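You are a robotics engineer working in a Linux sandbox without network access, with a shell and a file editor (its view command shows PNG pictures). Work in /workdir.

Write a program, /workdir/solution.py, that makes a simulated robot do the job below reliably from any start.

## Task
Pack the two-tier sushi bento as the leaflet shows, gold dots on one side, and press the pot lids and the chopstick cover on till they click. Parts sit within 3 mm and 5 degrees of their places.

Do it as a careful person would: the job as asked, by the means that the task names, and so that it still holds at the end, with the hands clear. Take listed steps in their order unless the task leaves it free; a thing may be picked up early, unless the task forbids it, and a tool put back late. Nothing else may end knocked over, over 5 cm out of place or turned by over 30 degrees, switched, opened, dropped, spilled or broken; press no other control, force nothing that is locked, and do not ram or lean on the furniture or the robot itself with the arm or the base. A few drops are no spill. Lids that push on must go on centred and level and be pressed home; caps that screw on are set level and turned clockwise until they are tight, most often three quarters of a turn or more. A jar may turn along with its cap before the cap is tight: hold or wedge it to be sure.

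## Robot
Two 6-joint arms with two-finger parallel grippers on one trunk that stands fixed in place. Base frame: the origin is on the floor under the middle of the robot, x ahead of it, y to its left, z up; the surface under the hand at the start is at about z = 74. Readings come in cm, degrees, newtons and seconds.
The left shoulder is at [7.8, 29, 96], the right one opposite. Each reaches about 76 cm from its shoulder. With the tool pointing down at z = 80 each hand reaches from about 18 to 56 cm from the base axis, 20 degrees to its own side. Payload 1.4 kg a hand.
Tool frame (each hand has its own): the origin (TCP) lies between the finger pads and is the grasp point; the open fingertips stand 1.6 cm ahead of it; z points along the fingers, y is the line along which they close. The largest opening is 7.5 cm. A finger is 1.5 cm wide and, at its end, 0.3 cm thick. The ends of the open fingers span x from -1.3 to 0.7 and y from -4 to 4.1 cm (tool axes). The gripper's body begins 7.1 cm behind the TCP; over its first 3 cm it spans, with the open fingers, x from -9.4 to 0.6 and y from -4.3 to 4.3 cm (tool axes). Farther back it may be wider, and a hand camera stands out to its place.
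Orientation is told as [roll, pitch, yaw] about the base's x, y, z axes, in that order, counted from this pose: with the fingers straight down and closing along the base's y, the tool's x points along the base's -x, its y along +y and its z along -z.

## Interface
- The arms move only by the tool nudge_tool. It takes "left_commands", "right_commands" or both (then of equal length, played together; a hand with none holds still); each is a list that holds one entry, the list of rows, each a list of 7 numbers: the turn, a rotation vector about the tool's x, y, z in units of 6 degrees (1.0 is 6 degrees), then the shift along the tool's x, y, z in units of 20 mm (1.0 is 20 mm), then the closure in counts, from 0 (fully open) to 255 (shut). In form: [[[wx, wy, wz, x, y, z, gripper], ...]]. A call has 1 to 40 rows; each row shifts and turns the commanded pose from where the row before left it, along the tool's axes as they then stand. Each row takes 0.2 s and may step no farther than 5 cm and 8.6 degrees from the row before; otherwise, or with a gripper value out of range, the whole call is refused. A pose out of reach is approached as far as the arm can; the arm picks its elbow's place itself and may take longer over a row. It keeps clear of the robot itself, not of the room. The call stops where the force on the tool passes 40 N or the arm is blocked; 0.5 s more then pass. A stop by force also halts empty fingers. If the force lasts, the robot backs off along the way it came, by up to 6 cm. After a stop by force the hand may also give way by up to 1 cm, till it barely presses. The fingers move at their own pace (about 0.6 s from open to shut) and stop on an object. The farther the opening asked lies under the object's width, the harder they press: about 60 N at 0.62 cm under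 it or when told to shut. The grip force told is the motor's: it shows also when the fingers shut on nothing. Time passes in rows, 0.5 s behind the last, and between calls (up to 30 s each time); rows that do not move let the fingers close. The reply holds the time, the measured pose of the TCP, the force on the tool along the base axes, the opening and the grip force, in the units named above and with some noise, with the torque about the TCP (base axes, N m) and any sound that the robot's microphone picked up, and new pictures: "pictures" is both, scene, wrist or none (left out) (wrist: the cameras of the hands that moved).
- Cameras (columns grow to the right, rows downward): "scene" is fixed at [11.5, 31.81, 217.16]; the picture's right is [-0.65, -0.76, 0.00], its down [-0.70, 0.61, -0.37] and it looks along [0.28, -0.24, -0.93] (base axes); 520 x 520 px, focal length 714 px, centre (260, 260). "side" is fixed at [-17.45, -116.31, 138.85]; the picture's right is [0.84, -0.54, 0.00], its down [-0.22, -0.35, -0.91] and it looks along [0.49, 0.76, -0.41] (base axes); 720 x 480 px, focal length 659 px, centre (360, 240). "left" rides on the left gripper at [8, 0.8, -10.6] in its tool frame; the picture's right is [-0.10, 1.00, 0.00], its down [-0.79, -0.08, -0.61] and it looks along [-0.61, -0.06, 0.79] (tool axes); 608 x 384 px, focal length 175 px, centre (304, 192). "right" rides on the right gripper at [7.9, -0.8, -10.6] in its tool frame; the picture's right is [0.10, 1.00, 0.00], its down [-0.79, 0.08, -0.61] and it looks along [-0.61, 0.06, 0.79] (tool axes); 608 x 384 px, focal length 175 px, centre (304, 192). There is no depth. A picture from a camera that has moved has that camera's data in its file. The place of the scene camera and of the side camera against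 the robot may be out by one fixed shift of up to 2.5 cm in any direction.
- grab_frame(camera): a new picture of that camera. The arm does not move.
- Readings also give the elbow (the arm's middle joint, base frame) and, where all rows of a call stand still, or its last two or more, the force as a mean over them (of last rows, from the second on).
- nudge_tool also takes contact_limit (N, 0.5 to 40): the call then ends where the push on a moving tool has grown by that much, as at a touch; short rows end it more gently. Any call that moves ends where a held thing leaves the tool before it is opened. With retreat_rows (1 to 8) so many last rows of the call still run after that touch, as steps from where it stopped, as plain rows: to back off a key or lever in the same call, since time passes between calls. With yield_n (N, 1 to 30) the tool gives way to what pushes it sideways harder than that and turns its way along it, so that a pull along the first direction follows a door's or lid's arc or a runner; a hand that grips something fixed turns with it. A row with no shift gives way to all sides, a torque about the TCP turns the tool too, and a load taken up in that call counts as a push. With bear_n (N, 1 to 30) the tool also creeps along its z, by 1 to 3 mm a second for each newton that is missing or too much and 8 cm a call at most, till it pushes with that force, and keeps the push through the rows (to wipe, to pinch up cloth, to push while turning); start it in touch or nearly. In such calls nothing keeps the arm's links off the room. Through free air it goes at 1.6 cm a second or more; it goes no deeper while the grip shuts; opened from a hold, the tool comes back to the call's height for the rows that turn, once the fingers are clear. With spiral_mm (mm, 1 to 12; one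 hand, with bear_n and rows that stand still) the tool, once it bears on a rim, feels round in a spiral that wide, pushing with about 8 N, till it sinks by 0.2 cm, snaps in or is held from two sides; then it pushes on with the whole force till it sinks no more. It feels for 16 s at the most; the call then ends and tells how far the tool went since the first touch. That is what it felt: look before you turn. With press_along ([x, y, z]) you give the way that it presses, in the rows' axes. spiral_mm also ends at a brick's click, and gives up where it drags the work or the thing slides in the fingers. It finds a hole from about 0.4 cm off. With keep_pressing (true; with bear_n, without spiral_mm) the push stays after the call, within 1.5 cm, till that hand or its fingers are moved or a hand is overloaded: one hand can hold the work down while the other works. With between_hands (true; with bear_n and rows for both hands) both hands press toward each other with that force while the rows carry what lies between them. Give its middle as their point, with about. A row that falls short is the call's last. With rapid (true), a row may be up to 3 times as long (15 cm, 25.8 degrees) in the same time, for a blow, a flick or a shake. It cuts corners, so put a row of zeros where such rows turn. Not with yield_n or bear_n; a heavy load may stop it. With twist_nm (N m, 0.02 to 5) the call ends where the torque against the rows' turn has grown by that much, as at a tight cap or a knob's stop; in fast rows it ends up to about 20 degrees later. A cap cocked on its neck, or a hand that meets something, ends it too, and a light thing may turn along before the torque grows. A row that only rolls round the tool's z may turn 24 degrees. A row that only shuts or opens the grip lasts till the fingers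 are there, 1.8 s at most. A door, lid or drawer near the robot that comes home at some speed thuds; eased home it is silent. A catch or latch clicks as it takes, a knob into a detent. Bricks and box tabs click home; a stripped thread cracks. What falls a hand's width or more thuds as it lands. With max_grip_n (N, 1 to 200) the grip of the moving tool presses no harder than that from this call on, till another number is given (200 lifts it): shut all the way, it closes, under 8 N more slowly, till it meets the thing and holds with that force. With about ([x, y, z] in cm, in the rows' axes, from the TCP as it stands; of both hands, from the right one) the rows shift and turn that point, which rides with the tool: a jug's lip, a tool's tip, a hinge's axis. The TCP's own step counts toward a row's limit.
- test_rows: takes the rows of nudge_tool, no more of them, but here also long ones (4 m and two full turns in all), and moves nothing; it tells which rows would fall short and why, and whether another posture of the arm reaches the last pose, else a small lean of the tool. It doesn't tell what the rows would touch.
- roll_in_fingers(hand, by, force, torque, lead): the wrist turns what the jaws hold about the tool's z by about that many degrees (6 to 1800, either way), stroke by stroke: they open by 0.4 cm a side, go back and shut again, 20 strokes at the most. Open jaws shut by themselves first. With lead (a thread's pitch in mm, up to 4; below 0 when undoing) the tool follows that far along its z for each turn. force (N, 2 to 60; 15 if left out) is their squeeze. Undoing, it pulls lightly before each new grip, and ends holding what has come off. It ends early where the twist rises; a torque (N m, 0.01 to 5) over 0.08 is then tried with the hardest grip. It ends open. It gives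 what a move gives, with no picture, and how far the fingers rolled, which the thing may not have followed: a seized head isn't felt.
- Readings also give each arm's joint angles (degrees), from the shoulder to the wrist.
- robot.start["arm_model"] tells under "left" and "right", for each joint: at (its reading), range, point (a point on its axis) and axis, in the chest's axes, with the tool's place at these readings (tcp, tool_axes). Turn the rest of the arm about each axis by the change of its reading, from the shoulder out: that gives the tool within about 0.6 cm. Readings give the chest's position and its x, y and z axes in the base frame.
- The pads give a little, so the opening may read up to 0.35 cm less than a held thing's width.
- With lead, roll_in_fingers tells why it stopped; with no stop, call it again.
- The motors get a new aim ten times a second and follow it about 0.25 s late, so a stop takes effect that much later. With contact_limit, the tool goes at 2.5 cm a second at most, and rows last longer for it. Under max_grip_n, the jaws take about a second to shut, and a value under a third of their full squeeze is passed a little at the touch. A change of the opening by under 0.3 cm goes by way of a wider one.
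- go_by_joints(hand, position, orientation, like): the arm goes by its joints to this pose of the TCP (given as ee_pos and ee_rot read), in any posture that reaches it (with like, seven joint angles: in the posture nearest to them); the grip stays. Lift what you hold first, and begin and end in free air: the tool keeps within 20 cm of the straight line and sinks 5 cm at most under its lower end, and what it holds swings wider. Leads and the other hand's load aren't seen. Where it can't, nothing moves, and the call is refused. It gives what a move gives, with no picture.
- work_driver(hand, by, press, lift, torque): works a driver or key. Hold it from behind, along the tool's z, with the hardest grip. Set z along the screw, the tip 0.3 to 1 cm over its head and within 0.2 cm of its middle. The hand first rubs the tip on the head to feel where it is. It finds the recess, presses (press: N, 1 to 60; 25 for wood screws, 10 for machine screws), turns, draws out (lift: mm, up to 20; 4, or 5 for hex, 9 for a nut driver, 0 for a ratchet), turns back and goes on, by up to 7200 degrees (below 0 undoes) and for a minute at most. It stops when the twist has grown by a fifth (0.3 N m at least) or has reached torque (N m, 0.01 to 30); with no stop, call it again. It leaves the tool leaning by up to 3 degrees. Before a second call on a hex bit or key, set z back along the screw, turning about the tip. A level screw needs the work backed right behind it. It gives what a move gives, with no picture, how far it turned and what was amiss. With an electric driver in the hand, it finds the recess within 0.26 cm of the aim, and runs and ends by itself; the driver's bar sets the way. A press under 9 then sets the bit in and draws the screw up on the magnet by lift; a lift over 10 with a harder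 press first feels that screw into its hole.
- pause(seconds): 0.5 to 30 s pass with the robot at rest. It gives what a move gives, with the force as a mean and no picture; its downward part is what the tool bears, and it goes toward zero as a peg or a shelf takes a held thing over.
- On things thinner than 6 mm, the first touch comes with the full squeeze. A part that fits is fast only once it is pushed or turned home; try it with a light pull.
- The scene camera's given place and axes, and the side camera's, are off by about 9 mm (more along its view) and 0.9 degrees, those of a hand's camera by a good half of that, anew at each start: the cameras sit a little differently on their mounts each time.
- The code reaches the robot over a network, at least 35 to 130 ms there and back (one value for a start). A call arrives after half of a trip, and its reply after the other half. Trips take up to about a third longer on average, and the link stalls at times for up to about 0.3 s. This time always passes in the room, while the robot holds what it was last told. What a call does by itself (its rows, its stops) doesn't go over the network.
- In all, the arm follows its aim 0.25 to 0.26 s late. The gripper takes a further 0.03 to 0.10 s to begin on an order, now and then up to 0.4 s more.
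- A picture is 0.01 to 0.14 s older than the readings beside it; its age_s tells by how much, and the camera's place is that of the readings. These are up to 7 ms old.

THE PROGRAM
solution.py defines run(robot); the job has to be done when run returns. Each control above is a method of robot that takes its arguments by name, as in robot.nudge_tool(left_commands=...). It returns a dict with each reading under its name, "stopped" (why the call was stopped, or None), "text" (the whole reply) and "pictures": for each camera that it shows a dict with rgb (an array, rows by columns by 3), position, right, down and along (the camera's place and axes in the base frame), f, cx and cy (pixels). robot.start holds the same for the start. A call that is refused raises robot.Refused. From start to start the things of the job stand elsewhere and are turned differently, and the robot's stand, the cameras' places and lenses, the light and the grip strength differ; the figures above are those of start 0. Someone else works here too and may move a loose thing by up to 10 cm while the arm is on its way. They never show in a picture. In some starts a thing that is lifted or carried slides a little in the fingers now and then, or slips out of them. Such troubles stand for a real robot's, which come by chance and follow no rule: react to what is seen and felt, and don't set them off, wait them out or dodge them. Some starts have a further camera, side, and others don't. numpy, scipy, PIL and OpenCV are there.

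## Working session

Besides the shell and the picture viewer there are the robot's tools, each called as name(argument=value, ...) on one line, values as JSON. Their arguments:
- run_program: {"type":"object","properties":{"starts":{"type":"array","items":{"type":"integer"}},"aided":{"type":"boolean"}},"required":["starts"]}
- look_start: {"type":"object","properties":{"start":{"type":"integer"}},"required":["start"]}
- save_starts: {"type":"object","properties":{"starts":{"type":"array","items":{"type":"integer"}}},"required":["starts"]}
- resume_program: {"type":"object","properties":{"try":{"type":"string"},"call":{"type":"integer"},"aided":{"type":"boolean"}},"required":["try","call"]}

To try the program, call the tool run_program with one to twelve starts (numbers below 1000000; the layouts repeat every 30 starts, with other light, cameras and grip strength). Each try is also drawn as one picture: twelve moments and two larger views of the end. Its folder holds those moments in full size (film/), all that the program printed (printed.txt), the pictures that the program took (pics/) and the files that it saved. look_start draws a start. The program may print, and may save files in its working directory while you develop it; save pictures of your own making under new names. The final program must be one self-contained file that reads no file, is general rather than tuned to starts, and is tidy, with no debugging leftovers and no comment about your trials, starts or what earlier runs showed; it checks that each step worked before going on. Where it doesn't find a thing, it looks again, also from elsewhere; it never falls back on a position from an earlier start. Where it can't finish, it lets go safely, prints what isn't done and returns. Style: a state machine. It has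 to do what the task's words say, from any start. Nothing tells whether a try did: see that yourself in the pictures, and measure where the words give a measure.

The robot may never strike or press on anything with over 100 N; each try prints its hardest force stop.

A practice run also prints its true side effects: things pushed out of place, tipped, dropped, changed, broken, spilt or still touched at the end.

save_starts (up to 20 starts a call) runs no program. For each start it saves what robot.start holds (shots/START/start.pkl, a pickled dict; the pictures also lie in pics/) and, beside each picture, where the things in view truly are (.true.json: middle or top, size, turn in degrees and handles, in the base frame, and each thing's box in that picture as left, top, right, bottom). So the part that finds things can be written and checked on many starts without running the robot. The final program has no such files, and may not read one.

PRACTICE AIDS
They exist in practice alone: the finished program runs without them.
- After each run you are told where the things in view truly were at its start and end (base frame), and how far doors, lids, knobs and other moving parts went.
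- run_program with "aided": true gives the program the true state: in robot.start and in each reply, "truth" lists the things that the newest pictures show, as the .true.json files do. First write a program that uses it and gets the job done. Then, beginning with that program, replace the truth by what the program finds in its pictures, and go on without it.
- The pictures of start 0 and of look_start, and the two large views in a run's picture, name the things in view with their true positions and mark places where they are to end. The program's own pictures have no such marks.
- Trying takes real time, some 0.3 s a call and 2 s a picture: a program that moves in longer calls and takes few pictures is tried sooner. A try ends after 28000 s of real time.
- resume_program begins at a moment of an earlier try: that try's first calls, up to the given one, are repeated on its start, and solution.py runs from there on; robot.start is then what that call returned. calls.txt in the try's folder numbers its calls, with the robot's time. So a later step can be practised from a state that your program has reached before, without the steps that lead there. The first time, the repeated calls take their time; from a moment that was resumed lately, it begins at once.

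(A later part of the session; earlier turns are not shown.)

```bash
cd /workdir && cat m/g_space.py
```

```text
# -------------------------------------------------------------------------------- the work space

SHELF_BOX = box((-20, 16), (-45, 45), (TABLE, 88))
SHELF = Body([SHELF_BOX])
WHOLE_TABLE = np.array([16.0, -95.0]), np.array([90.0, 50.0])
NEIGHBOURS = np.array([step for step in product((-1, 0, 1), repeat=2) if any(step)])
SWEEP = [(26, -65), (44, -66), (60, -55), (28, -35), (48, -25), (28, -5), (46, 0), (64, 5), (28, 20), (48, 22)]


class Workspace:
    """The table with its parts, the arms and the cameras: looks, finds things and finds ways."""

    def __init__(self, robot):
        self.robot, self.model = robot, Model()
        self.arms = self.right, self.left = Arm(robot, self.model, 'right'), Arm(robot, self.model, 'left')
        picture = robot.start['pictures']['scene']
        self.overhead = Node(self.model, None, camera_pose(picture), spread(1.8, 2.0, 1.0, 1.0))
        self.overhead_gain = colour_gain([picture])
        self.scene, self.extent, self.recent, self.mistakes, self.bad_spots = None, None, [], [], []

    # Room to move

    def gaps(self, body, pose, reach, ignore=(), hollows=True):
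        """The gaps, up to reach, between a body at this pose and the things about it, with or
        without their hollows, and its height over the table."""
        corners = place(pose, body.corners)
        low, high = corners.min(0) - reach, corners.max(0) + reach
        gaps = [SHELF.gap(body, pose, reach)]
        for part in self.model.parts:
            at, margin = part.world(), 1.5 if part.kind is LEAFLET else 0.0
            near = (np.maximum(low - at[:3, 3], at[:3, 3] - high) < part.kind.radius + part.kind.height).all()
            if near and part not in ignore and not isinstance(part.parent, Tool):
                other = part.kind.body if hollows else part.kind.hull
                gaps.append(other.gap(body, inverse(at) @ pose, reach + margin) - margin)
        return np.array(gaps), low[2] + reach - TABLE

    def room(self, arm, pose, reach):
        """How much room, up to reach, the hand and what it holds have with the tool at this pose.
        The height over the table counts half, as unknown things may lie there."""
        bodies = [(hand_body(round(max(arm.width, arm.opening), 1)), pose)]
        if arm.held:
            bodies.append((arm.held.kind.hull, pose @ arm.held.pose))
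        gaps = [self.gaps(body, at, reach, hollows=False) for body, at in bodies]
        return min(min(between.min(), (above - 0.6) / 2) for between, above in gaps)

    def hover(self, arm, pose, least=3.0):
        """The lowest pose above this one that has room all round."""
        for height in np.arange(least, 14, 0.5):
            if self.room(arm, shift(z=height) @ pose, 1.4) >= 1.3:
                break
        return shift(z=height) @ pose

    def lift(self, arm):
        """Takes the hand straight up till it has room."""
        if self.room(arm, arm.pose(), 1.2) < 1.1:
            arm.slide(self.hover(arm, arm.pose(), 0.5), 0.7)

    def route(self, arm, end):
        """Joint angles by way of which the arm gets through free air to these. The farther it is
        from the start and from the end, the more room it keeps."""
        start = arm.tool.angles
        ends = [arm.tool.pose_at(q) for q in (start, end)]
        rooms = [self.room(arm, pose, 3.0) - 0.3 for pose in ends]

        def free(q, growth):
            pose = arm.tool.pose_at(q)
            needs = [room + growth * (miss(pose, near)[0] + miss(pose, near)[2] / 8) for room, near in zip(rooms, ends)]
            return self.room(arm, pose, 2.6) >= min(2.5, *needs)

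        for growth, pull, rise in product((0.3, 0.0), (0, 15, 30), (0, 2, 4, 7, 10, 14, 18)):
            height = min(pose[2, 3] for pose in ends) + rise
            above = [within_range(arm.tool.angles_for(shift(z=max(height - pose[2, 3], 0)) @ pose)) for pose in ends]
            middle = within_range((above[0] + above[1]) / 2 + pull * np.array([0, -1, 1.2, -0.2, 0, 0]))
            way = [start, above[0], middle, above[1], end]
            between = (q for a, b in zip(way, way[1:]) for q in np.linspace(a, b, 2 + int(np.abs(b - a).max() / 2))[1:])
            if all(free(q, growth) for q in between):
                log('  route', growth, pull, rise)  #D
                return way[1:]
        raise Trouble(f'no free way for the {arm.side} arm')

    def travel(self, arm, pose):
        for other in self.arms:
            if other is not arm:
                self.park(other)
        self.lift(arm)
        arm.swing(self.route(arm, within_range(arm.tool.angles_for(pose))))

    def park(self, arm, angles=None):
        angles = REST[arm.side] if angles is None else angles
        if np.abs(arm.tool.angles - angles).max() > 5:
            self.lift(arm)
            arm.swing(self.route(arm, angles))

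    # Looking

    def look(self, arm, *wanted):
        return self.observe(arm, arm.picture(), [part for part in wanted if part])

    def observe(self, arm, picture, wanted):
        """Corrects the model by the parts near a hand's camera, the wanted ones first. Tells for
        each of those what track tells."""
        view, model = arm.view(picture), self.model
        for part in {*wanted, *(each.base() for each in wanted)} - {arm.held}:
            model.loosen(part, spread(0.03, 0, 0, 0.2))
        results = [(track_held if part is arm.held else track)(model, view, arm.camera, part) for part in wanted]
        for part in model.parts:
            middle = place(inverse(arm.camera.world()), part.world()[None, :3, 3])[0]
            near = middle[2] > 0 and norm(middle) < 18 + 1.5 * part.kind.radius
            if near and part.kind.outlines and part not in wanted and part is not arm.held:
                notice(model, view, arm.camera, part)
        view.pose = arm.camera.world()
        self.recent = self.recent[-5:] + [view]
        snap(self, view, arm.camera, wanted, results)  #D
        return results

    def viewpoint(self, arm, point, distance, spin=0.0, side=0.0, heading=None):
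        """A pose from which the hand's camera sees a point from about this far; with a heading, from straight above."""
        bearing, best = (arm.bearing(point), 0) if heading is None else (heading, -15)
        choices = [(farther, tilt) for farther in (0, 3, 6, 10, 15, 22, 30) for tilt in (0, 12, 24, 36, 48, -8, -15, -30)]
        for farther, tilt in sorted(choices, key=lambda choice: choice[0] + ((choice[1] - best) / 15) ** 2):
            sight = (distance + farther) * np.array([0.26, 0, -0.97]) + [-8, 0, 10.6]
            pose = upright(*point, bearing) @ turn('y', -tilt) @ turn('x', side) @ turn('z', spin) @ DOWN @ shift(*sight)
            hidden = SHELF_BOX.hides((pose @ arm.camera.pose)[:3, 3], point[None], 2.0)[0] and point[0] > 18
            if np.isfinite(strain(arm.tool.angles_for(pose))) and not hidden and self.room(arm, pose, 3.0) >= 2.4:
                return pose
        return None

    def nearest_arm(self, point):
        return min(self.arms, key=lambda arm: norm(point[:2] - arm.foot))

    def look_from_above(self):
        for arm in self.arms:
            self.park(arm, ASIDE)
        picture = self.robot.grab_frame(camera='scene')['pictures']['scene']
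        self.scene = View(picture, self.overhead_gain, self.overhead.world())

    def glimpse(self, part):
        """Where a large dark part shows in a new picture from above."""
        self.look_from_above()
        hit = search([self.scene], LID, TABLE, part.world()[:2, 3] - 5, part.world()[:2, 3] + 5)[0]
        return upright(hit.x, hit.y, TABLE, hit.yaw)

    def calibrate(self, arm, part, kinds):
        """Learns an arm's errors, and its camera's mount and colours, from views of a large part;
        they also tell which of these kinds it is."""
        shots, before = [], self.glimpse(part)
        for distance, spin, side in ((27, 0, 0), (25, 30, 8), (22, 70, 0), (20, 15, -10), (23, -30, 8), (21, -70, 0),
                                     (19, -15, -8), (25, 0, 15)):
            pose = self.viewpoint(arm, part.world()[:3, 3] + 2 * UP, distance, spin, side)
            if pose is not None:
                self.travel(arm, pose)
                shots.append((arm.picture(), arm.reply))
        if len(shots) < 4:
            raise Trouble(f'the {arm.side} camera cannot get near the {part}')
        aside, _, turned = miss(nearest_turn(180, self.glimpse(part), before), before)
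        if aside > 0.7 or turned > 5:
            raise Trouble(f'the {part} has been moved')
        self.learn(arm, part, kinds, shots)

    def learn(self, arm, part, kinds, shots):
        self.model.loosen(part, spread(3, 0, 0, 5))
        pictures, latest = [picture for picture, _ in shots], arm.reply
        arm.gain = colour_gain(pictures)
        if not fit_fingers(self.model, pictures, arm.gain, arm.camera, arm.width):
            raise Trouble(f'the {arm.side} camera does not see its fingers')
        results = {kind: [] for kind in kinds}
        for picture, reply in shots:
            arm.take(reply)
            for part.kind in kinds:
                results[part.kind].append(measure(self.model, arm.view(picture), arm.camera, part))
        scores = {kind: np.mean([fit.share / (1 + surprise / 25) for fit, surprise in results[kind]]) for kind in kinds}
        part.kind = max(kinds, key=scores.get)
        log('scores', arm.side, [(kind.name, round(score, 2)) for kind, score in scores.items()])  #D
        if scores[part.kind] < 0.4:
            raise Trouble(f'the {arm.side} camera does not make out the {part}')
        steps = np.array([fit.step for fit, _ in results[part.kind]]) / spread(1, 1, 3, 3)
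        for k in np.argsort(norm(steps - np.median(steps, 0))):
            arm.take(shots[k][1])
            view = arm.view(pictures[k])
            track(self.model, view, arm.camera, part)
            view.pose = arm.camera.world()
            self.recent = self.recent[-7:] + [view]
            snap(self, view, arm.camera, [part], [])  #D
        arm.take(latest)
        log('errors', arm.side, arm.tool.errors)  #D

    # Finding things

    def candidates(self, kind, views, count=1):
        """The best places for a part of this kind in what the known parts leave free of the views."""
        self.scene.pose = self.overhead.world()
        yaws = np.arange(-125, -54, 2.5) if kind is LEAFLET else np.arange(0, 180, 3) if kind.radius > 6 else None
        low, high = WHOLE_TABLE[0] + 0.7 * kind.radius, WHOLE_TABLE[1] - (0, 1.5 * kind.radius)
        return search([view.without(self.model.parts) for view in views], kind, rest_height(kind), low, high, yaws, count)

    def add(self, kind, hit):
        log('found', kind.name, np.array(hit))  #D
        return Part(self.model, kind, upright(hit.x, hit.y, rest_height(kind), hit.yaw),
                    rest_spread(kind) + spread(2.5 if kind.large else 0.5, 0, 0, 0))

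    def register(self, part):
        """Corrects the overhead camera and a large part by each other."""
        track(self.model, self.scene, self.overhead, part)

    def lose(self, part):
        self.model.parts.remove(part)

    def find(self, kind, count, views):
        """Adds up to so many parts of a kind to the model."""
        return [self.add(kind, hit) for hit in self.candidates(kind, views, count) if hit.score > 0.15]

    def confirm(self, part):
        """Makes sure of a part by a close look, or else takes it out of the model."""
        try:
            found = self.identify(part)
        except Trouble:
            found = False
        if not found:
            self.mistakes.append(part.kind)
            self.lose(part)
        return found

    def refresh(self, kinds):
        """Brings the model up to date from above; kinds lists the parts that should lie about."""
        self.look_from_above()
        for part in [part for part in self.model.parts if part.parent is None and part.kind.outlines]:
            x, y, z = part.world()[:3, 3]
            if part.kind.large:
                self.register(part)
            elif part.kind is not CHOPSTICK and search([self.scene], part.kind, z, (x - 1, y - 1), (x + 1, y + 1))[0].score < 0.1:
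                self.lose(part)
        self.complete(kinds)

    def complete(self, kinds):
        """Adds the parts of these kinds that the model lacks and that show from above, unless that view has misled twice."""
        for kind in sorted(dict.fromkeys(kinds), key=lambda kind: kind is CHOPSTICK):
            lacking = kinds.count(kind) - sum(part.kind is kind for part in self.model.parts)
            if lacking > 0 and self.mistakes.count(kind) < 2:
                self.find(kind, lacking, [self.scene])

    def sweep(self):
        """Gives views of the whole table: one from above, then some through the hands' cameras."""
        self.look_from_above()
        yield self.scene
        for point in np.c_[SWEEP, np.full(len(SWEEP), TABLE)]:
            arm = self.nearest_arm(point)
            pose = self.viewpoint(arm, point, 26)
            if pose is not None:
                self.travel(arm, pose)
                self.look(arm)
                yield self.recent[-1]

    def seek(self, kind):
        """Searches the table for one more part of a kind, and makes sure of it by a close look."""
        hits, wrong = [hit for view in self.sweep() for hit in self.candidates(kind, [view], 2)], []
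        for hit in sorted(hits, reverse=True):
            if hit.score > 0.15 and len(wrong) < 6 and all(math.dist(hit[1:3], spot) > 2 for spot in wrong):
                part = self.add(kind, hit)
                if self.confirm(part):
                    return part
                wrong.append(hit[1:3])
        return None

    def oversee(self, part, host):
        """Looks into a tier from over its middle, so that its whole rim shows, and tells whether a part is seen in it."""
        point = (host.world() @ shift(z=host.kind.height))[:3, 3]
        arm = self.nearest_arm(point)
        self.lift(arm)
        arm.opening = WIDEST
        pose = self.viewpoint(arm, point, 17, heading=wrap(yaw_of(host.world()) + 90, 180))
        if pose is None:
            return self.identify(part, host)
        self.travel(arm, pose)
        return self.look(arm, host, part)[1] or self.identify(part, host)

    def identify(self, part, host=None):
        """Takes a close look at a part, and from other sides if it is not made out or to tell which way round it lies."""
        misses = 0
        for side, spin in ((0, 0), (1, 0), (-1, 0), (1, 40), (-1, -40), (1, -40), (-1, 40)):
            point = place(part.world(), np.array([[0, side * part.kind.radius, part.kind.height / 2]]))[0]
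            arm = self.nearest_arm(point)
            self.lift(arm)
            if not arm.held:
                arm.opening = WIDEST
            pose = self.viewpoint(arm, point, 15 + part.kind.height, spin)
            if pose is None:
                continue
            self.travel(arm, pose)
            seen = self.look(arm, host, part)[-1]
            misses += seen is False
            if misses > (2 if part.kind is DIVIDER else 1):
                return False
            if seen and (part.facing > 0.9 or not (part.kind.mark or part.kind is CHOPSTICK)):
                return True
        return False

    def plans(self):
        """The corners of each part on a map of the table, which has two cells to the cm."""
        return {part: ((place(part.world(), part.kind.body.corners)[:, :2] - WHOLE_TABLE[0]) * 2).astype(np.int32)
                for part in self.model.parts}

    def bare_table(self, part):
        """A map of where the table is bare but for this part."""
        xs, ys = (np.arange(a, b, 0.5, np.float32) for a, b in zip(*WHOLE_TABLE))
        bare = ground_map([self.scene], ('table', 'sheen'), [TABLE], xs, ys)[0]
        bare = (cv2.medianBlur(bare, 3) > 0.5).astype(np.uint8)
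        for other, plan in self.plans().items():
            cv2.fillConvexPoly(bare, cv2.convexHull(plan), int(other is part))
        return bare

    def free_spots(self, part, seat):
        """Poses on bare table in which a part can be set down on its way to a seat, if possible
        with bare table behind them for a low hand, and away from the spots that have given trouble."""
        self.look_from_above()
        bare = self.bare_table(part)
        inside = cv2.fillConvexPoly(np.zeros_like(bare), self.extent, 1)
        room, clear = (cv2.distanceTransform(area, cv2.DIST_L2, 5) / 2 for area in (bare * inside, bare))
        grid = WHOLE_TABLE[0] + np.stack(np.indices(bare.shape)[::-1], -1) / 2
        feet = [self.nearest_arm(pose[:3, 3]).foot for pose in (part.world(), seat)]
        cost = np.maximum(*(np.abs(norm(grid - foot) - 42) for foot in feet)) + 4 * np.maximum(part.kind.radius + 3 - room, 0)
        back = (feet[0] - grid) / norm(feet[0] - grid)[..., None]
        for behind in (12, 16):
            cost += 3 * np.maximum(4 - sample(clear, (grid + behind * back - WHOLE_TABLE[0]) * 2), 0)
        cost += 5 * np.maximum(norm(grid - feet[0]) - 62, 0)
        for spot in self.bad_spots:
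            cost[norm(grid - spot) < 4] += 30
        cost[room < part.kind.radius + 0.8] = np.inf
        spots = []
        for _ in range(5):
            spot = grid.reshape(-1, 2)[cost.argmin()]
            if np.isfinite(cost.min()):
                spots += [upright(*spot, TABLE, yaw) for yaw in np.arange(0, part.kind.period or 1, 30)]
            cost[norm(grid - spot) < 5] = np.inf
        return spots

    # Holding

    def take_hold(self, arm, part, grasp):
        """Fixes a part to a hand whose fingers have shut on it and so have centred it."""
        part.spin(yaw_of(inverse(part.world()) @ nearest_turn(part.kind.period, part.world(), arm.pose() @ inverse(grasp.pose))))
        self.model.hand_over(part, arm.tool)
        part.pose = pose_of(step_of(part.pose @ grasp.pose) * [1, 0, 1, 0, 1, 0]) @ inverse(grasp.pose)
        self.model.loosen(part, spread(0.06, 0.06, 1.5, 1.5))
        arm.held = part

    def let_go(self, arm, host):
        """Opens the fingers as far as there is room, and takes them straight up."""
        part = arm.held
        arm.ease()
        if host:
            self.model.hand_over(part, host)
            self.model.loosen(part, spread(0.15, 0.1, 1.5, 2))
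            arm.held = None
        else:
            self.drop(arm, rest_height(part.kind), rest_spread(part.kind))
        for opening in np.minimum(arm.width + np.array([2.0, 1.6, 1.2, 0.8]), WIDEST):
            if self.gaps(hand_body(round(opening, 1)), arm.pose(), 0.5, (part,))[0].min() > 0.35:
                break
        arm.open(opening)
        arm.rise(2.0)
        self.lift(arm)

    def drop(self, arm, floor, sigma):
        """Takes a part that has left the fingers to lie somewhere under them, at about this height."""
        part, arm.held = arm.held, None
        pose = part.world()
        part.put(None, upright(*pose[:2, 3], floor, yaw_of(pose)), sigma)

    # Planning

    def poke(self, arm, point):
        """The steepest pose in easy reach that has the fingertips at this point."""
        pitches = np.array([8, 15, 22, 30, 38, 46])
        tools = upright(*point, arm.bearing(point)) @ turn('y', -pitches) @ DOWN @ shift(z=-FINGERTIP)
        return tools[np.argmin(strain(arm.tool.angles_for(shift(z=2) @ tools)) + (pitches / 20) ** 2)]

    def effort(self, arm, part, pose, grasp, spare, limit=np.inf):
        """The least cost, and the tool's pose for it, of holding a part so at this pose, in any
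        turn that leaves the part as it is. spare is how much wider than the part the fingers open."""
        tools = pose @ part.kind.turns @ grasp.pose
        costs = (strain(arm.tool.angles_for(tools)) + strain(arm.tool.angles_for(shift(z=3.0) @ tools))) / 2
        ignore = () if np.allclose(pose, part.world()) and not grasp.rough else (part,)
        best = limit, None
        for k in np.argsort(costs):
            if costs[k] >= best[0]:
                break
            tool = shift(z=spare / 2 * abs(tools[k, 2, 1])) @ tools[k]
            gaps, above = self.gaps(hand_body(round(min(grasp.width + spare, WIDEST), 1)), tool, 0.6, ignore)
            cost = costs[k] + 4 * np.square(1 - gaps / 0.6).sum()
            if gaps.min() > 0.08 and above > (-0.2 if grasp.rough else 0.08) and cost < best[0]:
                best = cost, tools[k]
        return best if best[1] is not None else (np.inf, None)

    def best_grasp(self, arm, part, start, end, final, limit=np.inf):
        """The cost and the grasp with which an arm best takes a part from one pose, or from where it lies, to
        another. For the final move the hand should be steep, as its camera then sees best where the part goes."""
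        best = limit, None
        for grasp in part.kind.grasps:
            cost = grasp.cost
            if final:
                cost += np.inf if grasp.rough else (max(lean_of(grasp.pose @ DOWN) - 15, 0) / 10) ** 2
            for at, held, spare in ((grasp.basis(part) if start is None else start, grasp.reaching(), 1.6), (end, grasp, 0.8)):
                if cost < best[0]:
                    cost += self.effort(arm, part, at, held, spare, best[0] - cost)[0]
            if cost < best[0]:
                best = cost, grasp
        return best if best[1] else (np.inf, None)

    def fingertips_fit(self, arm, part, tool):
        gaps, above = self.gaps(hand_body(0), tool, 0.7, (part,))
        return np.isfinite(strain(arm.tool.angles_for(tool))) and min(gaps.min(), above) > 0.5

    def drag_pose(self, arm, part, point):
        """The tool's pose with its shut fingers at this point on top of a part, if there is one."""
        angles = np.array(list(product(range(-60, 61, 15), range(20, 77, 4), range(-90, 91, 30))))
        heading, pitch, spin = angles.T
        tools = (upright(*point, arm.bearing(point)) @ turn('z', heading) @ turn('y', -pitch) @ turn('z', spin)
                 @ DOWN @ shift(z=-FINGERTIP))
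        joints = arm.tool.angles_for(shift(z=1.5) @ tools)
        costs = strain(joints) + (np.maximum(70 - joints[:, 2], 0) / 20) ** 2 + pitch / 40
        return next((tools[k] for k in np.argsort(costs) if costs[k] < np.inf and self.fingertips_fit(arm, part, tools[k])), None)

    def drag_way(self, arm, part, tool, steps, final, limit):
        """The cost of the best way, made of these steps, on which the tool can drag a part to where it is
        easy to grasp, or at least a little nearer, and the tool's poses on it."""
        start, bare = part.world(), self.bare_table(part).astype(np.float32)
        tips = (tool @ shift(z=FINGERTIP))[:3, 3]
        queue, seen, best = [(0.0, (0, 0, 0), 0, [])], set(), (limit, None)
        while queue and queue[0][0] < best[0]:
            cost, way, _, tools = heappop(queue)
            if way in seen:
                continue
            seen.add(way)
            pose = shift(*way) @ start
            at = upright(*tips + way, arm.bearing(tips + way) - arm.bearing(tips)) @ shift(*-tips) @ tool
            if tools:
                if self.gaps(part.kind.hull, pose, 0.6, (part,))[0].min() < 0.5 or not self.fingertips_fit(arm, part, at):
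                    continue
                gain = math.dist(start[:2, 3], arm.foot) - math.dist(pose[:2, 3], arm.foot)
                total = cost + min(self.best_grasp(arm, part, pose, pose, final, best[0] - cost)[0], 50 - 4 * min(gain, 3))
                best = (total, tools + [at]) if total < best[0] else best
            for step in steps:
                edges = place(shift(*step) @ pose, part.kind.body.points)[:, :2]
                cluttered = 2 - 2 * sample(bare, (edges[None] - WHOLE_TABLE[0]) * 2).mean()
                rate = cluttered + (0.25 if part.kind.large else 0.5)
                heappush(queue, (cost + norm(step) * rate, tuple(way + step), len(seen), tools + [at]))
        return best

    def drag_plan(self, arm, part):
        """The tool's poses for dragging a part that is hard to grasp where it lies. A small part would tip
        over unless it is drawn straight away from the side on which the fingertips lie."""
        pose, best = part.world(), (50.0, None)
        final = part.kind.large or self.best_grasp(arm, part, None, pose, False)[1] is not None
        headings = [yaw_of(pose)] if part.kind.large else arm.bearing(pose[:3, 3]) + np.array([0, -25, 25, -50, 50])
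        for spot, heading in product(part.kind.spots, headings):
            frame = upright(*pose[:3, 3], heading)
            steps = (2 * NEIGHBOURS if part.kind.large else np.array([[-1, 0]])) @ (frame[:3, :2].T * 64).round() / 64
            tool = self.drag_pose(arm, part, (frame @ shift(*spot))[:3, 3] + 0.3 * UP)
            if tool is not None:
                cost, tools = self.drag_way(arm, part, tool, steps, final, best[0])
                best = (cost - 2, tools) if tools else best
        if best[1] is None:
            raise Trouble(f'the {part} is out of reach')
        return best[1]
```

```bash
cd /workdir && cat m/e_arm.py m/f_sight.py
```

```text
# ------------------------------------------------------------------------------------- the arms

# Joint angles at which an arm is out of the overhead camera's view, and out of the other arm's way.
ASIDE = np.array([-85, -20, 105, 85, 0, 0])
REST = {'right': ASIDE, 'left': np.array([12, -35, 112, 88, 0, 0])}


class Trouble(Exception):
    """Something did not go as planned."""


def camera_pose(picture):
    pose = shift(*picture['position'])
    pose[:3, :3] = Rotation.from_matrix(np.array([picture[axis] for axis in ('right', 'down', 'along')]).T).as_matrix()
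    return pose


def miss(pose, goal):
    """How far a pose is from a goal: sideways, upward and in degrees."""
    offset = pose[:3, 3] - goal[:3, 3]
    return norm(offset[:2]), offset[2], norm(step_of(inverse(goal) @ pose)[3:]) / DEG


class Arm:
    """One arm with its hand and camera. Poses are true ones, as far as the model knows them; aim is
    the commanded pose, which the soft joints trail: by sag in free air, and by their friction."""

    def __init__(self, robot, model, side):
        self.robot, self.side = robot, side
        self.foot = (6.0, 30.0 if side == 'left' else -30.0)
        self.tool = Tool(model, self.foot)
        self.take(robot.start)
        self.aim, self.opening = self.tool.reading, WIDEST
        mount = inverse(self.aim) @ camera_pose(robot.start['pictures'][side])
        self.camera = Node(model, self.tool, mount, spread(0.3, 0.6, 0.5, 0.5))
        self.gain, self.held, self.clicks = None, None, 0
        self.sag, self.friction = np.zeros(6), np.zeros(6)

    def take(self, reply):
        pose = shift(*reply[self.side + '_ee_pos'])
        pose[:3, :3] = Rotation.from_euler('xyz', reply[self.side + '_ee_rot'], degrees=True).as_matrix()
        self.tool.read(pose @ DOWN)
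        self.reply, self.width = reply, reply[self.side + '_width']

    def pose(self):
        return self.tool.world()

    def bearing(self, point):
        return math.degrees(math.atan2(point[1] - self.foot[1], point[0] - self.foot[0]))

    def play(self, aims, hold=1, **options):
        """Commands these poses in turn, and holds the last for some rows. Tells why it stopped, if it did."""
        way, closure = [self.aim], float(np.clip(255 * (1 - self.opening / WIDEST), 0, 255))
        for aim in aims:
            step = step_of(inverse(way[-1]) @ aim)
            count = math.ceil(max(norm(step[:3]) / 4.5, norm(step[3:]) / (8 * DEG), 1))
            way += [way[-1] @ pose_of(step * (k + 1) / count) for k in range(count)]
        way += [way[-1]] * hold
        for change in np.diff(backward(self.foot, np.array(way)), axis=0):
            self.friction = np.clip(self.friction + change, -JOINT_FRICTION, JOINT_FRICTION)
        steps = [step_of(inverse(a) @ b) for a, b in zip(way, way[1:])]
        rows = [[*map(float, step[3:] / (6 * DEG)), *map(float, step[:3] / 2), closure] for step in steps]
        for first in range(0, len(rows), 40):
            self.take(self.robot.nudge_tool(**{self.side + '_commands': [rows[first:first + 40]]}, **options))
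            self.clicks += sum(str(self.reply.get('heard')).count(sound) for sound in ('snap', 'click'))
            stopped = self.reply['stopped'] or next((key for key in self.reply if 'out of reach' in key), None)
            self.aim = self.tool.reading if stopped else way[min(first + 40, len(rows))]
            if stopped:
                return stopped
        return None

    def move(self, aims, hold=1, **options):
        stopped = self.play(aims, hold, **options)
        if stopped:
            raise Trouble(f'the {self.side} arm stopped: {stopped}')

    def is_free(self):
        """Notes that the hand touches nothing, so that its sag is known."""
        self.sag = backward(self.foot, self.aim) - self.tool.angles - self.friction

    def held_off(self):
        """How far the tool is held off the pose that it would take in free air: sideways and upward."""
        return miss(self.tool.reading, forward(self.foot, backward(self.foot, self.aim) - self.sag - self.friction)[0])[:2]

    def ease(self):
        """Takes the aim back, so that the arm no longer pushes."""
        step = step_of(inverse(self.aim) @ forward(self.foot, np.clip(self.tool.angles + self.sag, JOINT_LOW, JOINT_HIGH))[0])
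        count = math.ceil(norm(step[:3]) + 1)
        self.move([self.aim @ pose_of(step * (k + 1) / count) for k in range(count)])
        self.friction = np.zeros(6)

    def swing(self, waypoints):
        """Goes through free air by way of these joint angles."""
        aims = [self.aim]
        for q in waypoints:
            start = backward(self.foot, aims[-1])
            poses = [forward(self.foot, between)[0] for between in np.linspace(start, q, 7)]
            steps = np.array([step_of(inverse(a) @ b) for a, b in zip(poses, poses[1:])])
            count = math.ceil(6 * max(norm(steps[:, :3]).max() / 3, norm(steps[:, 3:]).max() / (7 * DEG)) + 1e-6)
            aims += [forward(self.foot, between)[0] for between in [*np.linspace(start, q, count + 1)[1:], q]]
        self.move(aims[1:], 0)
        log('  swing', self.side, len(aims), self.tool.angles, 'lead', self.aim[:3, 3] - self.tool.reading[:3, 3])  #D
        aside, above, _ = miss(self.tool.reading, self.aim)
        load = 1.0 if self.held and self.held.kind.large else 0.0
        if aside > 2 + load or not -2.2 - load < above < 2 or any('leant on' in key for key in self.reply):
            self.ease()
            if norm(miss(self.tool.reading, self.aim)[:2]) > 2:
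                self.aim = self.tool.reading
            raise Trouble(f'the {self.side} hand is held back')
        self.is_free()

    def line(self, pose, pace):
        """The aims that take the tool straight to a pose, with the aim as far ahead as it is now;
        joints that turn back first have their friction taken up."""
        end = self.tool.reading_for(pose) @ inverse(self.tool.reading) @ self.aim
        step = step_of(inverse(self.aim) @ end)
        if norm(step[3:]) > 25 * DEG:
            raise Trouble(f'the {self.side} hand would have to turn close to things')
        count = math.ceil(max(norm(step[:3]) / pace, norm(step[3:]) / (4 * DEG)) + 1e-6)
        angles = backward(self.foot, np.array([self.aim @ pose_of(step * (k + 1) / count) for k in range(count)]))
        change = angles[-1] - backward(self.foot, self.aim)
        angles += (np.abs(change) > 0.25) * (JOINT_FRICTION * np.sign(change) - self.friction)
        return [forward(self.foot, q)[0] for q in np.clip(angles, JOINT_LOW, JOINT_HIGH)]

    def slide(self, pose, pace=1.0):
        self.move(self.line(pose, pace))

    def settle(self, pose, sideways=0.05, upward=0.1):
        """Corrects the aim till the tool is at the pose, as near as friction allows. Tells whether its way was free."""
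        for _ in range(7):
            aside, above, turned = miss(self.pose(), pose)
            log('    settle', step_of(inverse(pose) @ self.pose()) * [1, 1, 1, 57, 57, 57], self.aim[:3, 3] - self.tool.reading[:3, 3])  #D
            if aside < sideways and abs(above) < upward and turned < 8 * sideways:
                break
            self.slide(pose)
            if norm(self.held_off()) > 1.2:
                log('    settle held back', self.aim[:3, 3] - self.tool.reading[:3, 3])  #D
                self.ease()
                return False
        return True

    def rise(self, height):
        """Goes straight up by this much."""
        start = self.pose()
        for goal in (0.8, height, height):
            if miss(self.pose(), start)[1] < goal - 0.4:
                self.slide(shift(z=goal) @ start, 0.5)
                log('    rise', (self.pose() - start)[:3, 3])  #D

    def descend(self, pose, height, stride=0.6):
        """Goes down over a pose till it is that high above it, or meets something. Tells whether it got there."""
        above, forces = miss(self.pose(), pose)[1], [self.reply[self.side + '_force'][2]]
        for _ in range(8 + 2 * abs(int((above - height) / stride))):
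            if above < height + 0.15:
                return True
            goal = max(above - stride, height)
            self.slide(shift(z=goal) @ pose, 0.4)
            before, above, (aside, held) = above, miss(self.pose(), pose)[1], self.held_off()
            forces.append(self.reply[self.side + '_force'][2])
            log('    descend %.2f aside %.2f held %.2f %.2f' % (above, miss(self.pose(), pose)[0], aside, held), self.reply[self.side + '_force'])  #D
            if max(aside, held) > 1.4 or (before - above < stride / 2 and held > 0.7 and forces[-1] > np.median(forces[:-1]) + 2.5):
                break
            if above < goal + 0.05 and math.hypot(aside, held) < 0.4:
                self.is_free()
        self.ease()
        return False

    def loaded(self, pose, point, force):
        """The aim at which the tool, reading this pose, pushes with a force at one of its points."""
        angles = backward(self.foot, pose)
        torques = forward(self.foot, angles)[1].T @ np.r_[force, np.cross(place(pose, point[None])[0], force)]
        return forward(self.foot, angles + self.sag + torques / JOINT_STIFFNESS)[0]

    def push(self, point, force, travel):
        """Pushes straight down at a point of the tool, harder and harder, till something clicks, the force
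        is reached or the tool has gone that far; then eases off."""
        clicks, start = self.clicks, self.pose()
        for load in np.arange(4, force + 1, 3):
            aim = self.loaded(self.tool.reading, point, -load * UP)
            self.move([self.aim @ pose_of(step_of(inverse(self.aim) @ aim) / 2), aim])
            log('    push', load, (self.pose() - start)[:3, 3], self.reply[self.side + '_force'], self.reply[self.side + '_moment'], self.clicks)  #D
            if self.clicks > clicks or miss(self.pose(), start)[1] < -travel or miss(self.pose(), start)[0] > 0.8:
                break
        self.ease()

    def stroke(self, pose, force):
        """Draws the fingertips to a pose, as they press on something."""
        start, end = self.tool.reading, self.tool.reading_for(pose)
        step, way = step_of(inverse(start) @ end), (end - start)[:3, 3]
        self.move([self.loaded(start @ pose_of(step * share), FINGERTIP * UP, force * (0.25 * way / norm(way) * (share > 0) - UP))
                   for share in np.linspace(0, 1, 2 + int(norm(way) / 0.4))])

    def open(self, opening):
        self.opening = min(opening, WIDEST)
        self.move([], 3)

    def shut(self, squeeze):
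        self.opening = 0.0
        self.move([], 6, max_grip_n=squeeze)

    def picture(self):
        self.move([], 1, pictures='wrist')
        return self.reply['pictures'][self.side]

    def view(self, picture):
        view = View(picture, self.gain, self.camera.world())
        hide_gripper(view, inverse(self.camera.pose), self.width)
        return view


# ------------------------------------------------------------------------- keeping track by sight

def rest_spread(kind):
    """How well the pose of a part is known that was found lying about; food may lie on a mat or on its edge."""
    if kind in (*MAKI.values(), ROLL, BALL):
        return spread(0.5, 0.3, 8, 8)
    if kind in (DIVIDER, CHOPSTICK):
        return spread(0.5, 0.1, 1.5, 4) * [1, 1, 1, 3 if kind is DIVIDER else 1, 1, 1]
    return spread(0.5, 0.03, 0.2, 4)


def rest_height(kind):
    return TABLE + {DIVIDER: 0.4, CHOPSTICK: 1.2}.get(kind, 0.3 if kind in (*MAKI.values(), ROLL, BALL) else 0.0)


def measure(model, view, camera, part, members=None):
    """Fits the outlines of a part, or of some that move with it, and tells how surprising the result is."""
    relative, _, prior = model.relation(part, camera)
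    doubt = math.sqrt(np.trace(prior[:3, :3]) / 2)
    blur = doubt * view.focal / norm(relative[:3, 3])
    starts, view.pose, pose = [np.zeros(6)], camera.world(), part.world()
    if blur > 4 and lean_of(pose) < 25:
        turned = min(3 * math.sqrt(prior[5, 5]) / DEG, part.kind.period / 2)
        yaws = yaw_of(pose) + np.linspace(-turned, turned, 1 + 2 * int(turned * part.kind.radius / 40))
        rivals = [other for other in model.parts if other.kind is part.kind and other is not part]
        reach = min([3 * doubt] + [norm(other.world()[:2, 3] - pose[:2, 3]) / 2 for other in rivals])
        hit = search([view], part.kind, pose[2, 3], pose[:2, 3] - reach, pose[:2, 3] + reach,
                     yaws if len(yaws) > 1 else [yaw_of(pose)])[0]
        if hit.score > 0.25:
            found = upright(hit.x, hit.y, pose[2, 3], hit.yaw) @ turn('z', -yaw_of(pose)) @ shift(*-pose[:3, 3]) @ pose
            starts.append(step_of(inverse(pose) @ found))
    fits = [model.fit(view, camera, part, members or [part], start, (9, 6, 4, 3, 2) if blur > 2 else (5, 3, 2))
            for start in starts]
    fit = max(fits, key=lambda fit: fit.share * math.sqrt(fit.seen))
    surprise = fit.step @ np.linalg.solve(prior, fit.step)
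    log('    match', part, fit.seen, '%.2f' % fit.share, 'chi %.0f' % surprise, 'blur %.1f' % blur, fit.step * [1, 1, 1, 57, 57, 57])  #D
    return fit, surprise


def match(model, view, camera, part, least=0.5, most=25, members=None):
    """Corrects the model by a part's outlines in a view, if at least this share of them is found, with at
    most this surprise. Tells whether that is so, or gives None if too little of them is in sight."""
    fit, surprise = measure(model, view, camera, part, members)
    if fit.seen < 15:
        return None
    if fit.share < least or surprise > most:
        return False
    model.absorb(part, camera, fit)
    read_mark(model, view, camera, part)
    return True


def follow(model, view, camera, part, sizes=(0.4, 1.5, 4.0), least=0.6):
    """Finds a part again that has been pushed, with all that rides on it, or has slid in the fingers."""
    held, members = isinstance(part.parent, Tool), part.family()
    top = max(members, key=lambda each: (each.kind.large, each.world()[2, 3])) if part.kind.large else part
    for size in sizes:
        covariance = model.covariance.copy()
        lean = min(10 * size, 15) if held or not part.kind.large else 2 if part.parent else 0
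        model.loosen(part, spread(size, size if held else 0.3 if lean else 0, lean, 25 * size / part.kind.radius))
        if match(model, view, camera, top, least + 0.03 * size, members=members):
            return True
        model.covariance = covariance
    return False


def track(model, view, camera, part):
    """Like match, but allows that the part, or the stack that it belongs to, has moved."""
    result = match(model, view, camera, part)
    if result is False and part.base() is not part and follow(model, view, camera, part.base()):
        result = match(model, view, camera, part)
    return follow(model, view, camera, part) if result is False else result


def track_held(model, view, camera, part):
    """Like track, for a part in the camera's own hand: the same sight again tells nothing new."""
    covariance = model.covariance.copy()
    model.loosen(part, spread(0.03, 0.1, 1.0, 0.6))
    fit, surprise = measure(model, view, camera, part)
    relative = inverse(camera.world()) @ part.world()
    before, after = (place(pose, part.kind.body.corners) for pose in (relative, relative @ pose_of(fit.step)))
    moved = np.median(norm(view.pixels(after) - view.pixels(before)))
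    found = fit.seen >= 15 and fit.share > 0.5 and surprise < 25
    if found and moved > 0.5:
        model.absorb(part, camera, fit)
    else:
        model.covariance = covariance
    if found:
        read_mark(model, view, camera, part)
        return True
    return None if fit.seen < 15 else follow(model, view, camera, part, (0.4, 1.5))


def notice(model, view, camera, part):
    """Uses a part that happens to be in sight, but only where its outlines are plain."""
    fit, surprise = measure(model, view, camera, part)
    if fit.seen >= 15 and fit.share > 0.75:
        if surprise < 10:
            model.absorb(part, camera, fit)
            read_mark(model, view, camera, part)
        else:
            follow(model, view, camera, part, (0.4,), 0.75)


def read_mark(model, view, camera, part):
    """Gathers evidence on which way round a part lies, and turns it in the model if need be."""
    view.pose = camera.world()
    if part.kind.mark:
        part.facing += mark_shown(model, view, part, 0) - mark_shown(model, view, part, 180)
    elif part.kind is CHOPSTICK:
        part.facing += read_ends(model, view, camera, part)
    if part.facing < 0:
        part.spin(180)
        part.facing *= -1


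def mark_shown(model, view, part, angle):
    """From 1 if the mark shows where the part, so turned, would have it, to -1 if it does not; 0 if that is not in sight."""
    mark, pose = part.kind.mark, part.world() @ turn('z', angle)
    points = place(pose, mark.points)
    sight, pixels = view.pose[:3, 3] - points.mean(0), view.project(points)[None]
    sharp = sight @ pose[:3, :3] @ mark.facing / norm(sight) ** 2 * view.focal > 3
    if sharp and sample(view.clear, pixels).min() > 0.99 and model.visible(part, view.pose[:3, 3], points).all():
        return np.clip(sample(view.shows(mark.colours), pixels).mean() * 3 - 1, -1, 1)
    return 0.0


def read_ends(model, view, camera, part):
    """Finds the ends of a chopstick from its width along its line. Tells how sure it is that the tip
    is where the model has it: from 1 to -1."""
    along, across, shifts = np.arange(-130, 131) / 10, np.arange(-17, 18) / 20, np.arange(-35, 36) / 10
    points = place(part.world(), np.stack(np.broadcast_arrays(along[:, None], across, 0.45), -1))
    pixels = view.project(points)
    seen = (sample(view.clear, pixels).min(1) > 0.99) & model.visible(part, view.pose[:3, 3], points[:, 17] + 0.15 * UP)
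    seen &= norm(pixels[:, -1] - pixels[:, 0]) > 10
    light = np.exp(cv2.blur(sample(view.yellowness(), pixels), (1, 3)))
    ground = np.where(across < 0, light[:, :5].mean(1, keepdims=True), light[:, -5:].mean(1, keepdims=True))
    peak = light[:, 14:21].max(1, keepdims=True)
    ridge = (peak > 1.12 * ground).all(1)
    seen &= ridge | (peak < 1.12 * ground).all(1)
    body = ridge & seen & (np.abs(along) < 6)
    if body.sum() < 20:
        return 0.0
    width = ridge * np.clip((light - ground) / np.maximum(peak - ground, 1), 0, 1)[:, 5:-5].sum(1)
    shapes = np.interp(np.array([1, -1])[:, None, None] * (along - shifts[:, None]), (-8.5, 5.6, 8.5), (1, 1, 0.5), 0, 0)
    costs = np.minimum(np.abs(width / np.median(width[body]) - shapes), 0.5) @ seen / 10
    sense, best = np.unravel_index(costs.argmin(), costs.shape)
    log('    ends', sense, shifts[best], '%.2f %.2f %.2f/%.2f' % (*costs.min(1), costs[:, np.abs(shifts - shifts[best]) > 0.55].min(), seen.sum() / 110))  #D
    if costs[:, np.abs(shifts - shifts[best]) > 0.55].min() < costs.min() + 0.15 or costs.min() > seen.sum() / 110:
        return 0.0
    if abs(shifts[best]) > 0.25:
        model.loosen(part, np.r_[2 * abs(shifts[best]), np.zeros(5)])
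        model.absorb(part, camera, Fit(np.r_[shifts[best], np.zeros(5)], np.diag([25.0, 0, 0, 0, 0, 0]), 0, 0))
    return np.clip((costs[1].min() - costs[0].min()) * 3, -1, 1)
```

```bash
cd /workdir && cat x_q.py x_short.py dev.py; sed -n '/^ 202 drag/,/^ 301/p' runs/027_start9/log.txt | grep -vE "settle|match|descend|rise|swing|route" | cut -c1-200; grep -E "pot lid" runs/027_start9/log.txt | grep -E "found|match" | head -30 | cut -c1-200
```

```text
def hook(job, state):
    far = lambda p: min(math.dist(p.world()[:2, 3], a.foot) for a in job.space.arms)
    if state.name == 'CHOOSE' and 'todo' not in DEV:
        DEV['todo'] = [p for p in job.model.parts if p.kind.spots and not p.kind.large and far(p) > 70.5]; DEV['n_drag'] = 0
        for i in range(20): job.placed[i] = True
    if 'todo' in DEV and state.name in ('CHOOSE', 'PLAN'):
        while DEV['todo']:
            job.part = p = DEV['todo'][-1]; job.index = KINDS.index(p.kind); DEV['n_drag'] += 1
            if DEV['n_drag'] < 6 and p in job.model.parts and job.space.confirm(p) and job.space.best_grasp(job.space.nearest_arm(p.world()[:3, 3]), p, None, p.world(), False)[1] is None:
                return State.DRAW_NEARER
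            log('DRAG END', p, far(p), DEV['n_drag']); DEV['todo'].pop(); DEV['n_drag'] = 0
        return State.FINISH
    return state
PATIENCE = 4


# ---- development only
import pickle, time, os
np.set_printoptions(suppress=True, linewidth=220, precision=2)
DEV = dict(n=0, calls=0, file=None, replies=[], t0=time.time(), snap=True, truth={})
def log(*a):
    if DEV['file'] is None: DEV['file'] = open('log.txt', 'w')
    print('%4d' % DEV['calls'], *a, file=DEV['file'], flush=True)
TNAME = {'black tier': 'black bento tier', 'red tier': 'red bento tier', 'divider': 'bento divider', 'lid': 'bento lid', 'chilli pot': 'chilli sauce pot', 'peanut pot': 'peanut sauce pot'}
def true_pose(p):
    c = [t for t in DEV['truth'] if t['name'] == TNAME.get(p.kind.name, p.kind.name)]
    if not c: return None
    m = place(p.world(), np.array([[0, 0, p.kind.height / 2]]))[0]
    t = min(c, key=lambda t: norm(np.array(t['centre']) - m))
    return t, m
def compare(space, wanted):
    if not DEV['truth']: return
    e = []
    for p in wanted:
        r = true_pose(p)
        if r: e.append((p, r[1] - r[0]['centre'], wrap(yaw_of(p.world()) - r[0]['yaw'], p.kind.period or 1e-6), lean_of(p.world()), r[0]['tilt']))
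    for p, d, y, l, t in e: log('    TRUTH', p, d, 'yaw %.1f lean %.1f/%d' % (y, l, t), *(['rel', d - e[1][1]] if len(e) > 1 and p is e[0][0] else []))
def snap(space, view, camera, wanted, results):
    DEV['n'] += 1
    log('  snap', DEV['n'], [str(p) for p in wanted], results)
    compare(space, wanted)
    if not DEV['snap']: return
    s = 2; model = space.model; view.pose = camera.world()
    im = cv2.resize((255 * (np.clip(view.rgb, 0, 255) / 255) ** .8).astype(np.uint8), None, fx=s, fy=s, interpolation=cv2.INTER_CUBIC)
    for p in model.parts:
        rel = inverse(view.pose) @ p.world()
        if view.focal < 400 and norm(rel[:3, 3]) > 45: continue
        for o in p.kind.outlines or [Outline(p.kind.blocks[0], ())]:
            P, A = outline_points(view, o, rel)
            if len(P) < 3: continue
            P = P[model.visible(p, view.pose[:3, 3], place(p.world(), P))]; X = place(rel, P)
            for u in np.clip((view.pixels(X[X[:, 2] > 2]) + .5) * s - .5, -9999, 9999): cv2.circle(im, (int(u[0] * 16), int(u[1] * 16)), 8, (0, 255, 255), -1, cv2.LINE_AA, 4)
    cv2.putText(im, '%d c%d %s %s' % (DEV['n'], DEV['calls'], [str(p) for p in wanted], results), (4, 24), 0, .8, (255, 255, 0), 2)
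    cv2.imwrite('s%03d.jpg' % DEV['n'], im[..., ::-1], [cv2.IMWRITE_JPEG_QUALITY, 82])
class Recorder:
    def __init__(s, robot): s.robot = robot; s.Refused = robot.Refused; s.start = robot.start; s.keep('start', {}, robot.start)
    def keep(s, name, args, o):
        o['call'] = DEV['calls']
        for p in (o.get('pictures') or {}).values(): p['call'] = DEV['calls']
        DEV['replies'].append((name, args, dict(o, pictures={c: dict(p, rgb=None) for c, p in (o.get('pictures') or {}).items()})))
        if o.get('truth'): DEV['truth'] = o['truth']['things'] if isinstance(o['truth'], dict) else o['truth']
        extra = [l for l in o['text'].split('\n') if l.split(':')[0] not in o and 'joints allow' not in l and 'pics/' not in l and 'picture' not in l[:30]] if name != 'start' else []
        odd = {k: v for k, v in o.items() if k not in s.start and k not in ('truth', 'taken', 'call', 'stops so far') and 'mean force' not in k and 'joints allow' not in k}
        if extra or o['stopped'] or odd: log('REPLY', o['stopped'], extra, odd)
    def __getattr__(s, name):
        def call(**args):
            DEV['calls'] += 1; o = getattr(s.robot, name)(**args); s.keep(name, args, o); return o
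        return call
import sys, types, traceback, io
ALL_KINDS = {k.name: k for k in [BLACK_TIER, RED_TIER, LID, COVER, DIVIDER, CHOPSTICK, LEAFLET, ROLL, BALL, CHILLI_POT, PEANUT_POT, POT_LID, *MAKI.values()]}
class Keeper(pickle.Pickler):
    def persistent_id(s, o):
        if isinstance(o, Kind): return 'K' + o.name
        if isinstance(o, Recorder): return 'R'
        if isinstance(o, type) and globals().get(o.__name__) is o and o.__module__ == Part.__module__: return 'C' + o.__name__
class Loader(pickle.Unpickler):
    def persistent_load(s, i): return ALL_KINDS[i[1:]] if i[0] == 'K' else DEV['robot'] if i == 'R' else globals()[i[1:]]
View.__getstate__ = lambda s: dict(s.__dict__, maps={})
Workspace.__getstate__ = lambda s: dict(s.__dict__, recent=[], scene=None)
Arm.__getstate__ = lambda s: dict(s.__dict__, reply=dict(s.reply, pictures=None))
def checkpoint(job, state):
    log('STATE', state.name, len(job.placed), job.part, 'real %.0f' % (time.time() - DEV['t0']))
    if state.name != 'SURVEY':
        with open('k%04d_%s.pkl' % (DEV['calls'], state.name), 'wb') as f: Keeper(f).dump((job, state.name, DEV['calls']))
    return hook(job, state) if 'hook' in globals() else state
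DEV['events'] = []; DEV['parts'] = []
def coded(o):
    if isinstance(o, Part): return ('P', [n for n in o.model.nodes if isinstance(n, Part)].index(o))
    if isinstance(o, Arm): return ('A', o.side)
    if isinstance(o, Kind): return ('K', o.name)
    if isinstance(o, (Hit, Grasp)): return (type(o).__name__, tuple(o))
    if isinstance(o, dict): return ('pic' if 'rgb' in o else 'reply', o['call'])
    if isinstance(o, (list, tuple)): return ('L', [coded(x) for x in o])
    return ('V', o)
def recorded(name):
    f = getattr(Workspace, name)
    def g(s, *a):
        if name != 'drop' or sys._getframe(1).f_code.co_name != 'let_go': DEV['events'].append((DEV['calls'], name, [coded(x) for x in a]))
        return f(s, *a)
    setattr(Workspace, name, g)
for name in ('observe', 'learn', 'add', 'register', 'lose', 'take_hold', 'let_go', 'drop'): recorded(name)
_run = run
def run(robot):
    DEV['robot'] = rec = Recorder(robot)
    try:
        if 'RESUME' in globals():
            job, name, DEV['calls'] = Loader(open(RESUME, 'rb')).load()
            job.space.scene = View(dict(rgb=np.zeros((520, 520, 3)), f=700, cx=260, cy=260), 1, np.eye(4))
            job.run(State[name])
        else: _run(rec)
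    except Exception:
        log(traceback.format_exc()); print('CRASH', traceback.format_exc()[-200:])
    finally:
        log('real time', time.time() - DEV['t0'], 'cpu', time.process_time())
        if DEV['snap'] is True: pickle.dump(DEV['replies'], open('replies.pkl', 'wb')); pickle.dump(DEV['events'], open('events.pkl', 'wb'))
 202 drag 4 [-42.62  89.05  20.58  14.05   1.95 -90.76] [-1.32  1.43  2.2 ] [-1.28  2.7   0.  ]
 205   snap 48 ['pot lid'] [True]
 211   snap 49 ['pot lid'] [True]
 223   snap 50 ['pot lid'] [None]
 223   dragged [ 0.25 -0.42 -0.33] [0. 0. 0.] [1.3, -1.8, 1.9]
 225   snap 51 ['pot lid'] [None]
 225   dragged [ 0.16 -0.61 -0.36] [0. 0. 0.] [1.3, -1.6, 2.6]
 227   snap 52 ['pot lid'] [None]
 227   dragged [ 0.17 -0.69 -0.37] [0. 0. 0.] [0.7, -1.6, 2.5]
 234   snap 53 ['pot lid'] [True]
 234 STATE PLAN 20 pot lid real 361
 236   snap 54 ['pot lid'] [True]
 236 drag 4 [-42.31  86.99  24.74  11.88   1.96 -90.89] [-0.45  0.37  2.2 ] [-2.3   1.92  0.  ]
 239   snap 55 ['pot lid'] [True]
 248   snap 56 ['pot lid'] [True]
 258   snap 57 ['pot lid'] [None]
 258   dragged [ 0.34 -0.12 -0.22] [0. 0. 0.] [1.2, -1.3, 1.5]
 260   snap 58 ['pot lid'] [None]
 260   dragged [ 0.33 -0.15 -0.28] [0. 0. 0.] [2.4, -1.7, 2.3]
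 262   snap 59 ['pot lid'] [None]
 262   dragged [ 0.44 -0.22 -0.32] [0. 0. 0.] [1.2, -1.7, 2.3]
 269   snap 60 ['pot lid'] [True]
 269 STATE PLAN 20 pot lid real 403
 271   snap 61 ['pot lid'] [True]
 271 drag 2 [-41.61  77.22  37.09  13.21   1.37 -60.99] [-1.03  0.84  2.29] [-0.78  0.63  0.  ]
 274   snap 62 ['pot lid'] [True]
 282   snap 63 ['pot lid'] [None]
 294   snap 64 ['pot lid'] [None]
 294   dragged [ 0.38 -0.23 -0.04] [0. 0. 0.] [2.0, -0.9, 2.1]
  24 found pot lid [  0.96  62.72 -77.1    0.  ]
  24 found pot lid [  0.95  50.62 -70.06   0.  ]
 202     match pot lid 17 0.94 chi 0 blur 7.6 [ 0.26  0.07  0.08 -0.03 -0.09  0.28]
 202     match pot lid 33 0.97 chi 1 blur 11.2 [-0.29  0.01  0.14 -0.13  0.15  0.32]
 205     match pot lid 27 0.94 chi 0 blur 4.8 [ 0.01  0.06  0.06 -0.06 -0.03 -0.4 ]
 205     match pot lid 36 0.81 chi 3 blur 1.8 [ 0.07 -0.17 -0.08 -0.06 -0.07  0.11]
 211     match pot lid 20 0.81 chi 0 blur 3.8 [ 0.01  0.04  0.02 -0.01 -0.02  0.28]
 211     match pot lid 29 0.69 chi 1 blur 1.1 [ 0.01 -0.04  0.01 -0.07  0.02  0.03]
 223     match pot lid 14 0.57 chi 0 blur 5.5 [ 0.15  0.16 -0.03  0.03  0.02  0.1 ]
 223     match pot lid 0 0.00 chi 0 blur 4.3 [0. 0. 0. 0. 0. 0.]
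 225     match pot lid 10 0.90 chi 0 blur 6.4 [ 0.19  0.19 -0.03  0.05  0.02  0.1 ]
 225     match pot lid 0 0.00 chi 0 blur 4.3 [0. 0. 0. 0. 0. 0.]
 227     match pot lid 0 0.00 chi 0 blur 7.2 [0. 0. 0. 0. 0. 0.]
 227     match pot lid 0 0.00 chi 0 blur 4.3 [0. 0. 0. 0. 0. 0.]
 234     match pot lid 21 0.95 chi 0 blur 4.9 [-0.   -0.1   0.08 -0.07 -0.06 -0.15]
 234     match pot lid 27 1.00 chi 1 blur 1.2 [-0.11  0.02  0.    0.09  0.13 -0.21]
 236     match pot lid 21 0.95 chi 0 blur 2.7 [-0.01  0.07 -0.03  0.05  0.02  0.47]
 236     match pot lid 29 0.90 chi 0 blur 1.0 [-0.03  0.02  0.02  0.03  0.08 -0.11]
 239     match pot lid 29 1.00 chi 0 blur 3.9 [-0.14 -0.04 -0.05  0.05  0.04  0.01]
 239     match pot lid 35 0.88 chi 1 blur 1.1 [ 0.04 -0.05 -0.01 -0.16 -0.04 -0.07]
 248     match pot lid 31 0.91 chi 0 blur 3.9 [ 0.11  0.15 -0.    0.02 -0.    0.02]
 248     match pot lid 38 0.79 chi 3 blur 1.0 [ 0.03 -0.07 -0.02 -0.2   0.    0.1 ]
 258     match pot lid 11 0.46 chi 0 blur 5.5 [ 0.17  0.18 -0.04  0.04  0.03 -0.17]
 258     match pot lid 0 0.00 chi 0 blur 4.0 [0. 0. 0. 0. 0. 0.]
 260     match pot lid 0 0.00 chi 0 blur 6.6 [0. 0. 0. 0. 0. 0.]
 260     match pot lid 0 0.00 chi 0 blur 4.1 [0. 0. 0. 0. 0. 0.]
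 262     match pot lid 0 0.00 chi 0 blur 7.5 [0. 0. 0. 0. 0. 0.]
 262     match pot lid 0 0.00 chi 0 blur 4.1 [0. 0. 0. 0. 0. 0.]
 269     match pot lid 24 0.92 chi 0 blur 5.5 [ 0.22  0.32  0.07 -0.02 -0.08  0.38]
 269     match pot lid 35 0.94 chi 1 blur 1.1 [-0.11  0.02  0.02  0.12  0.14 -0.09]
```

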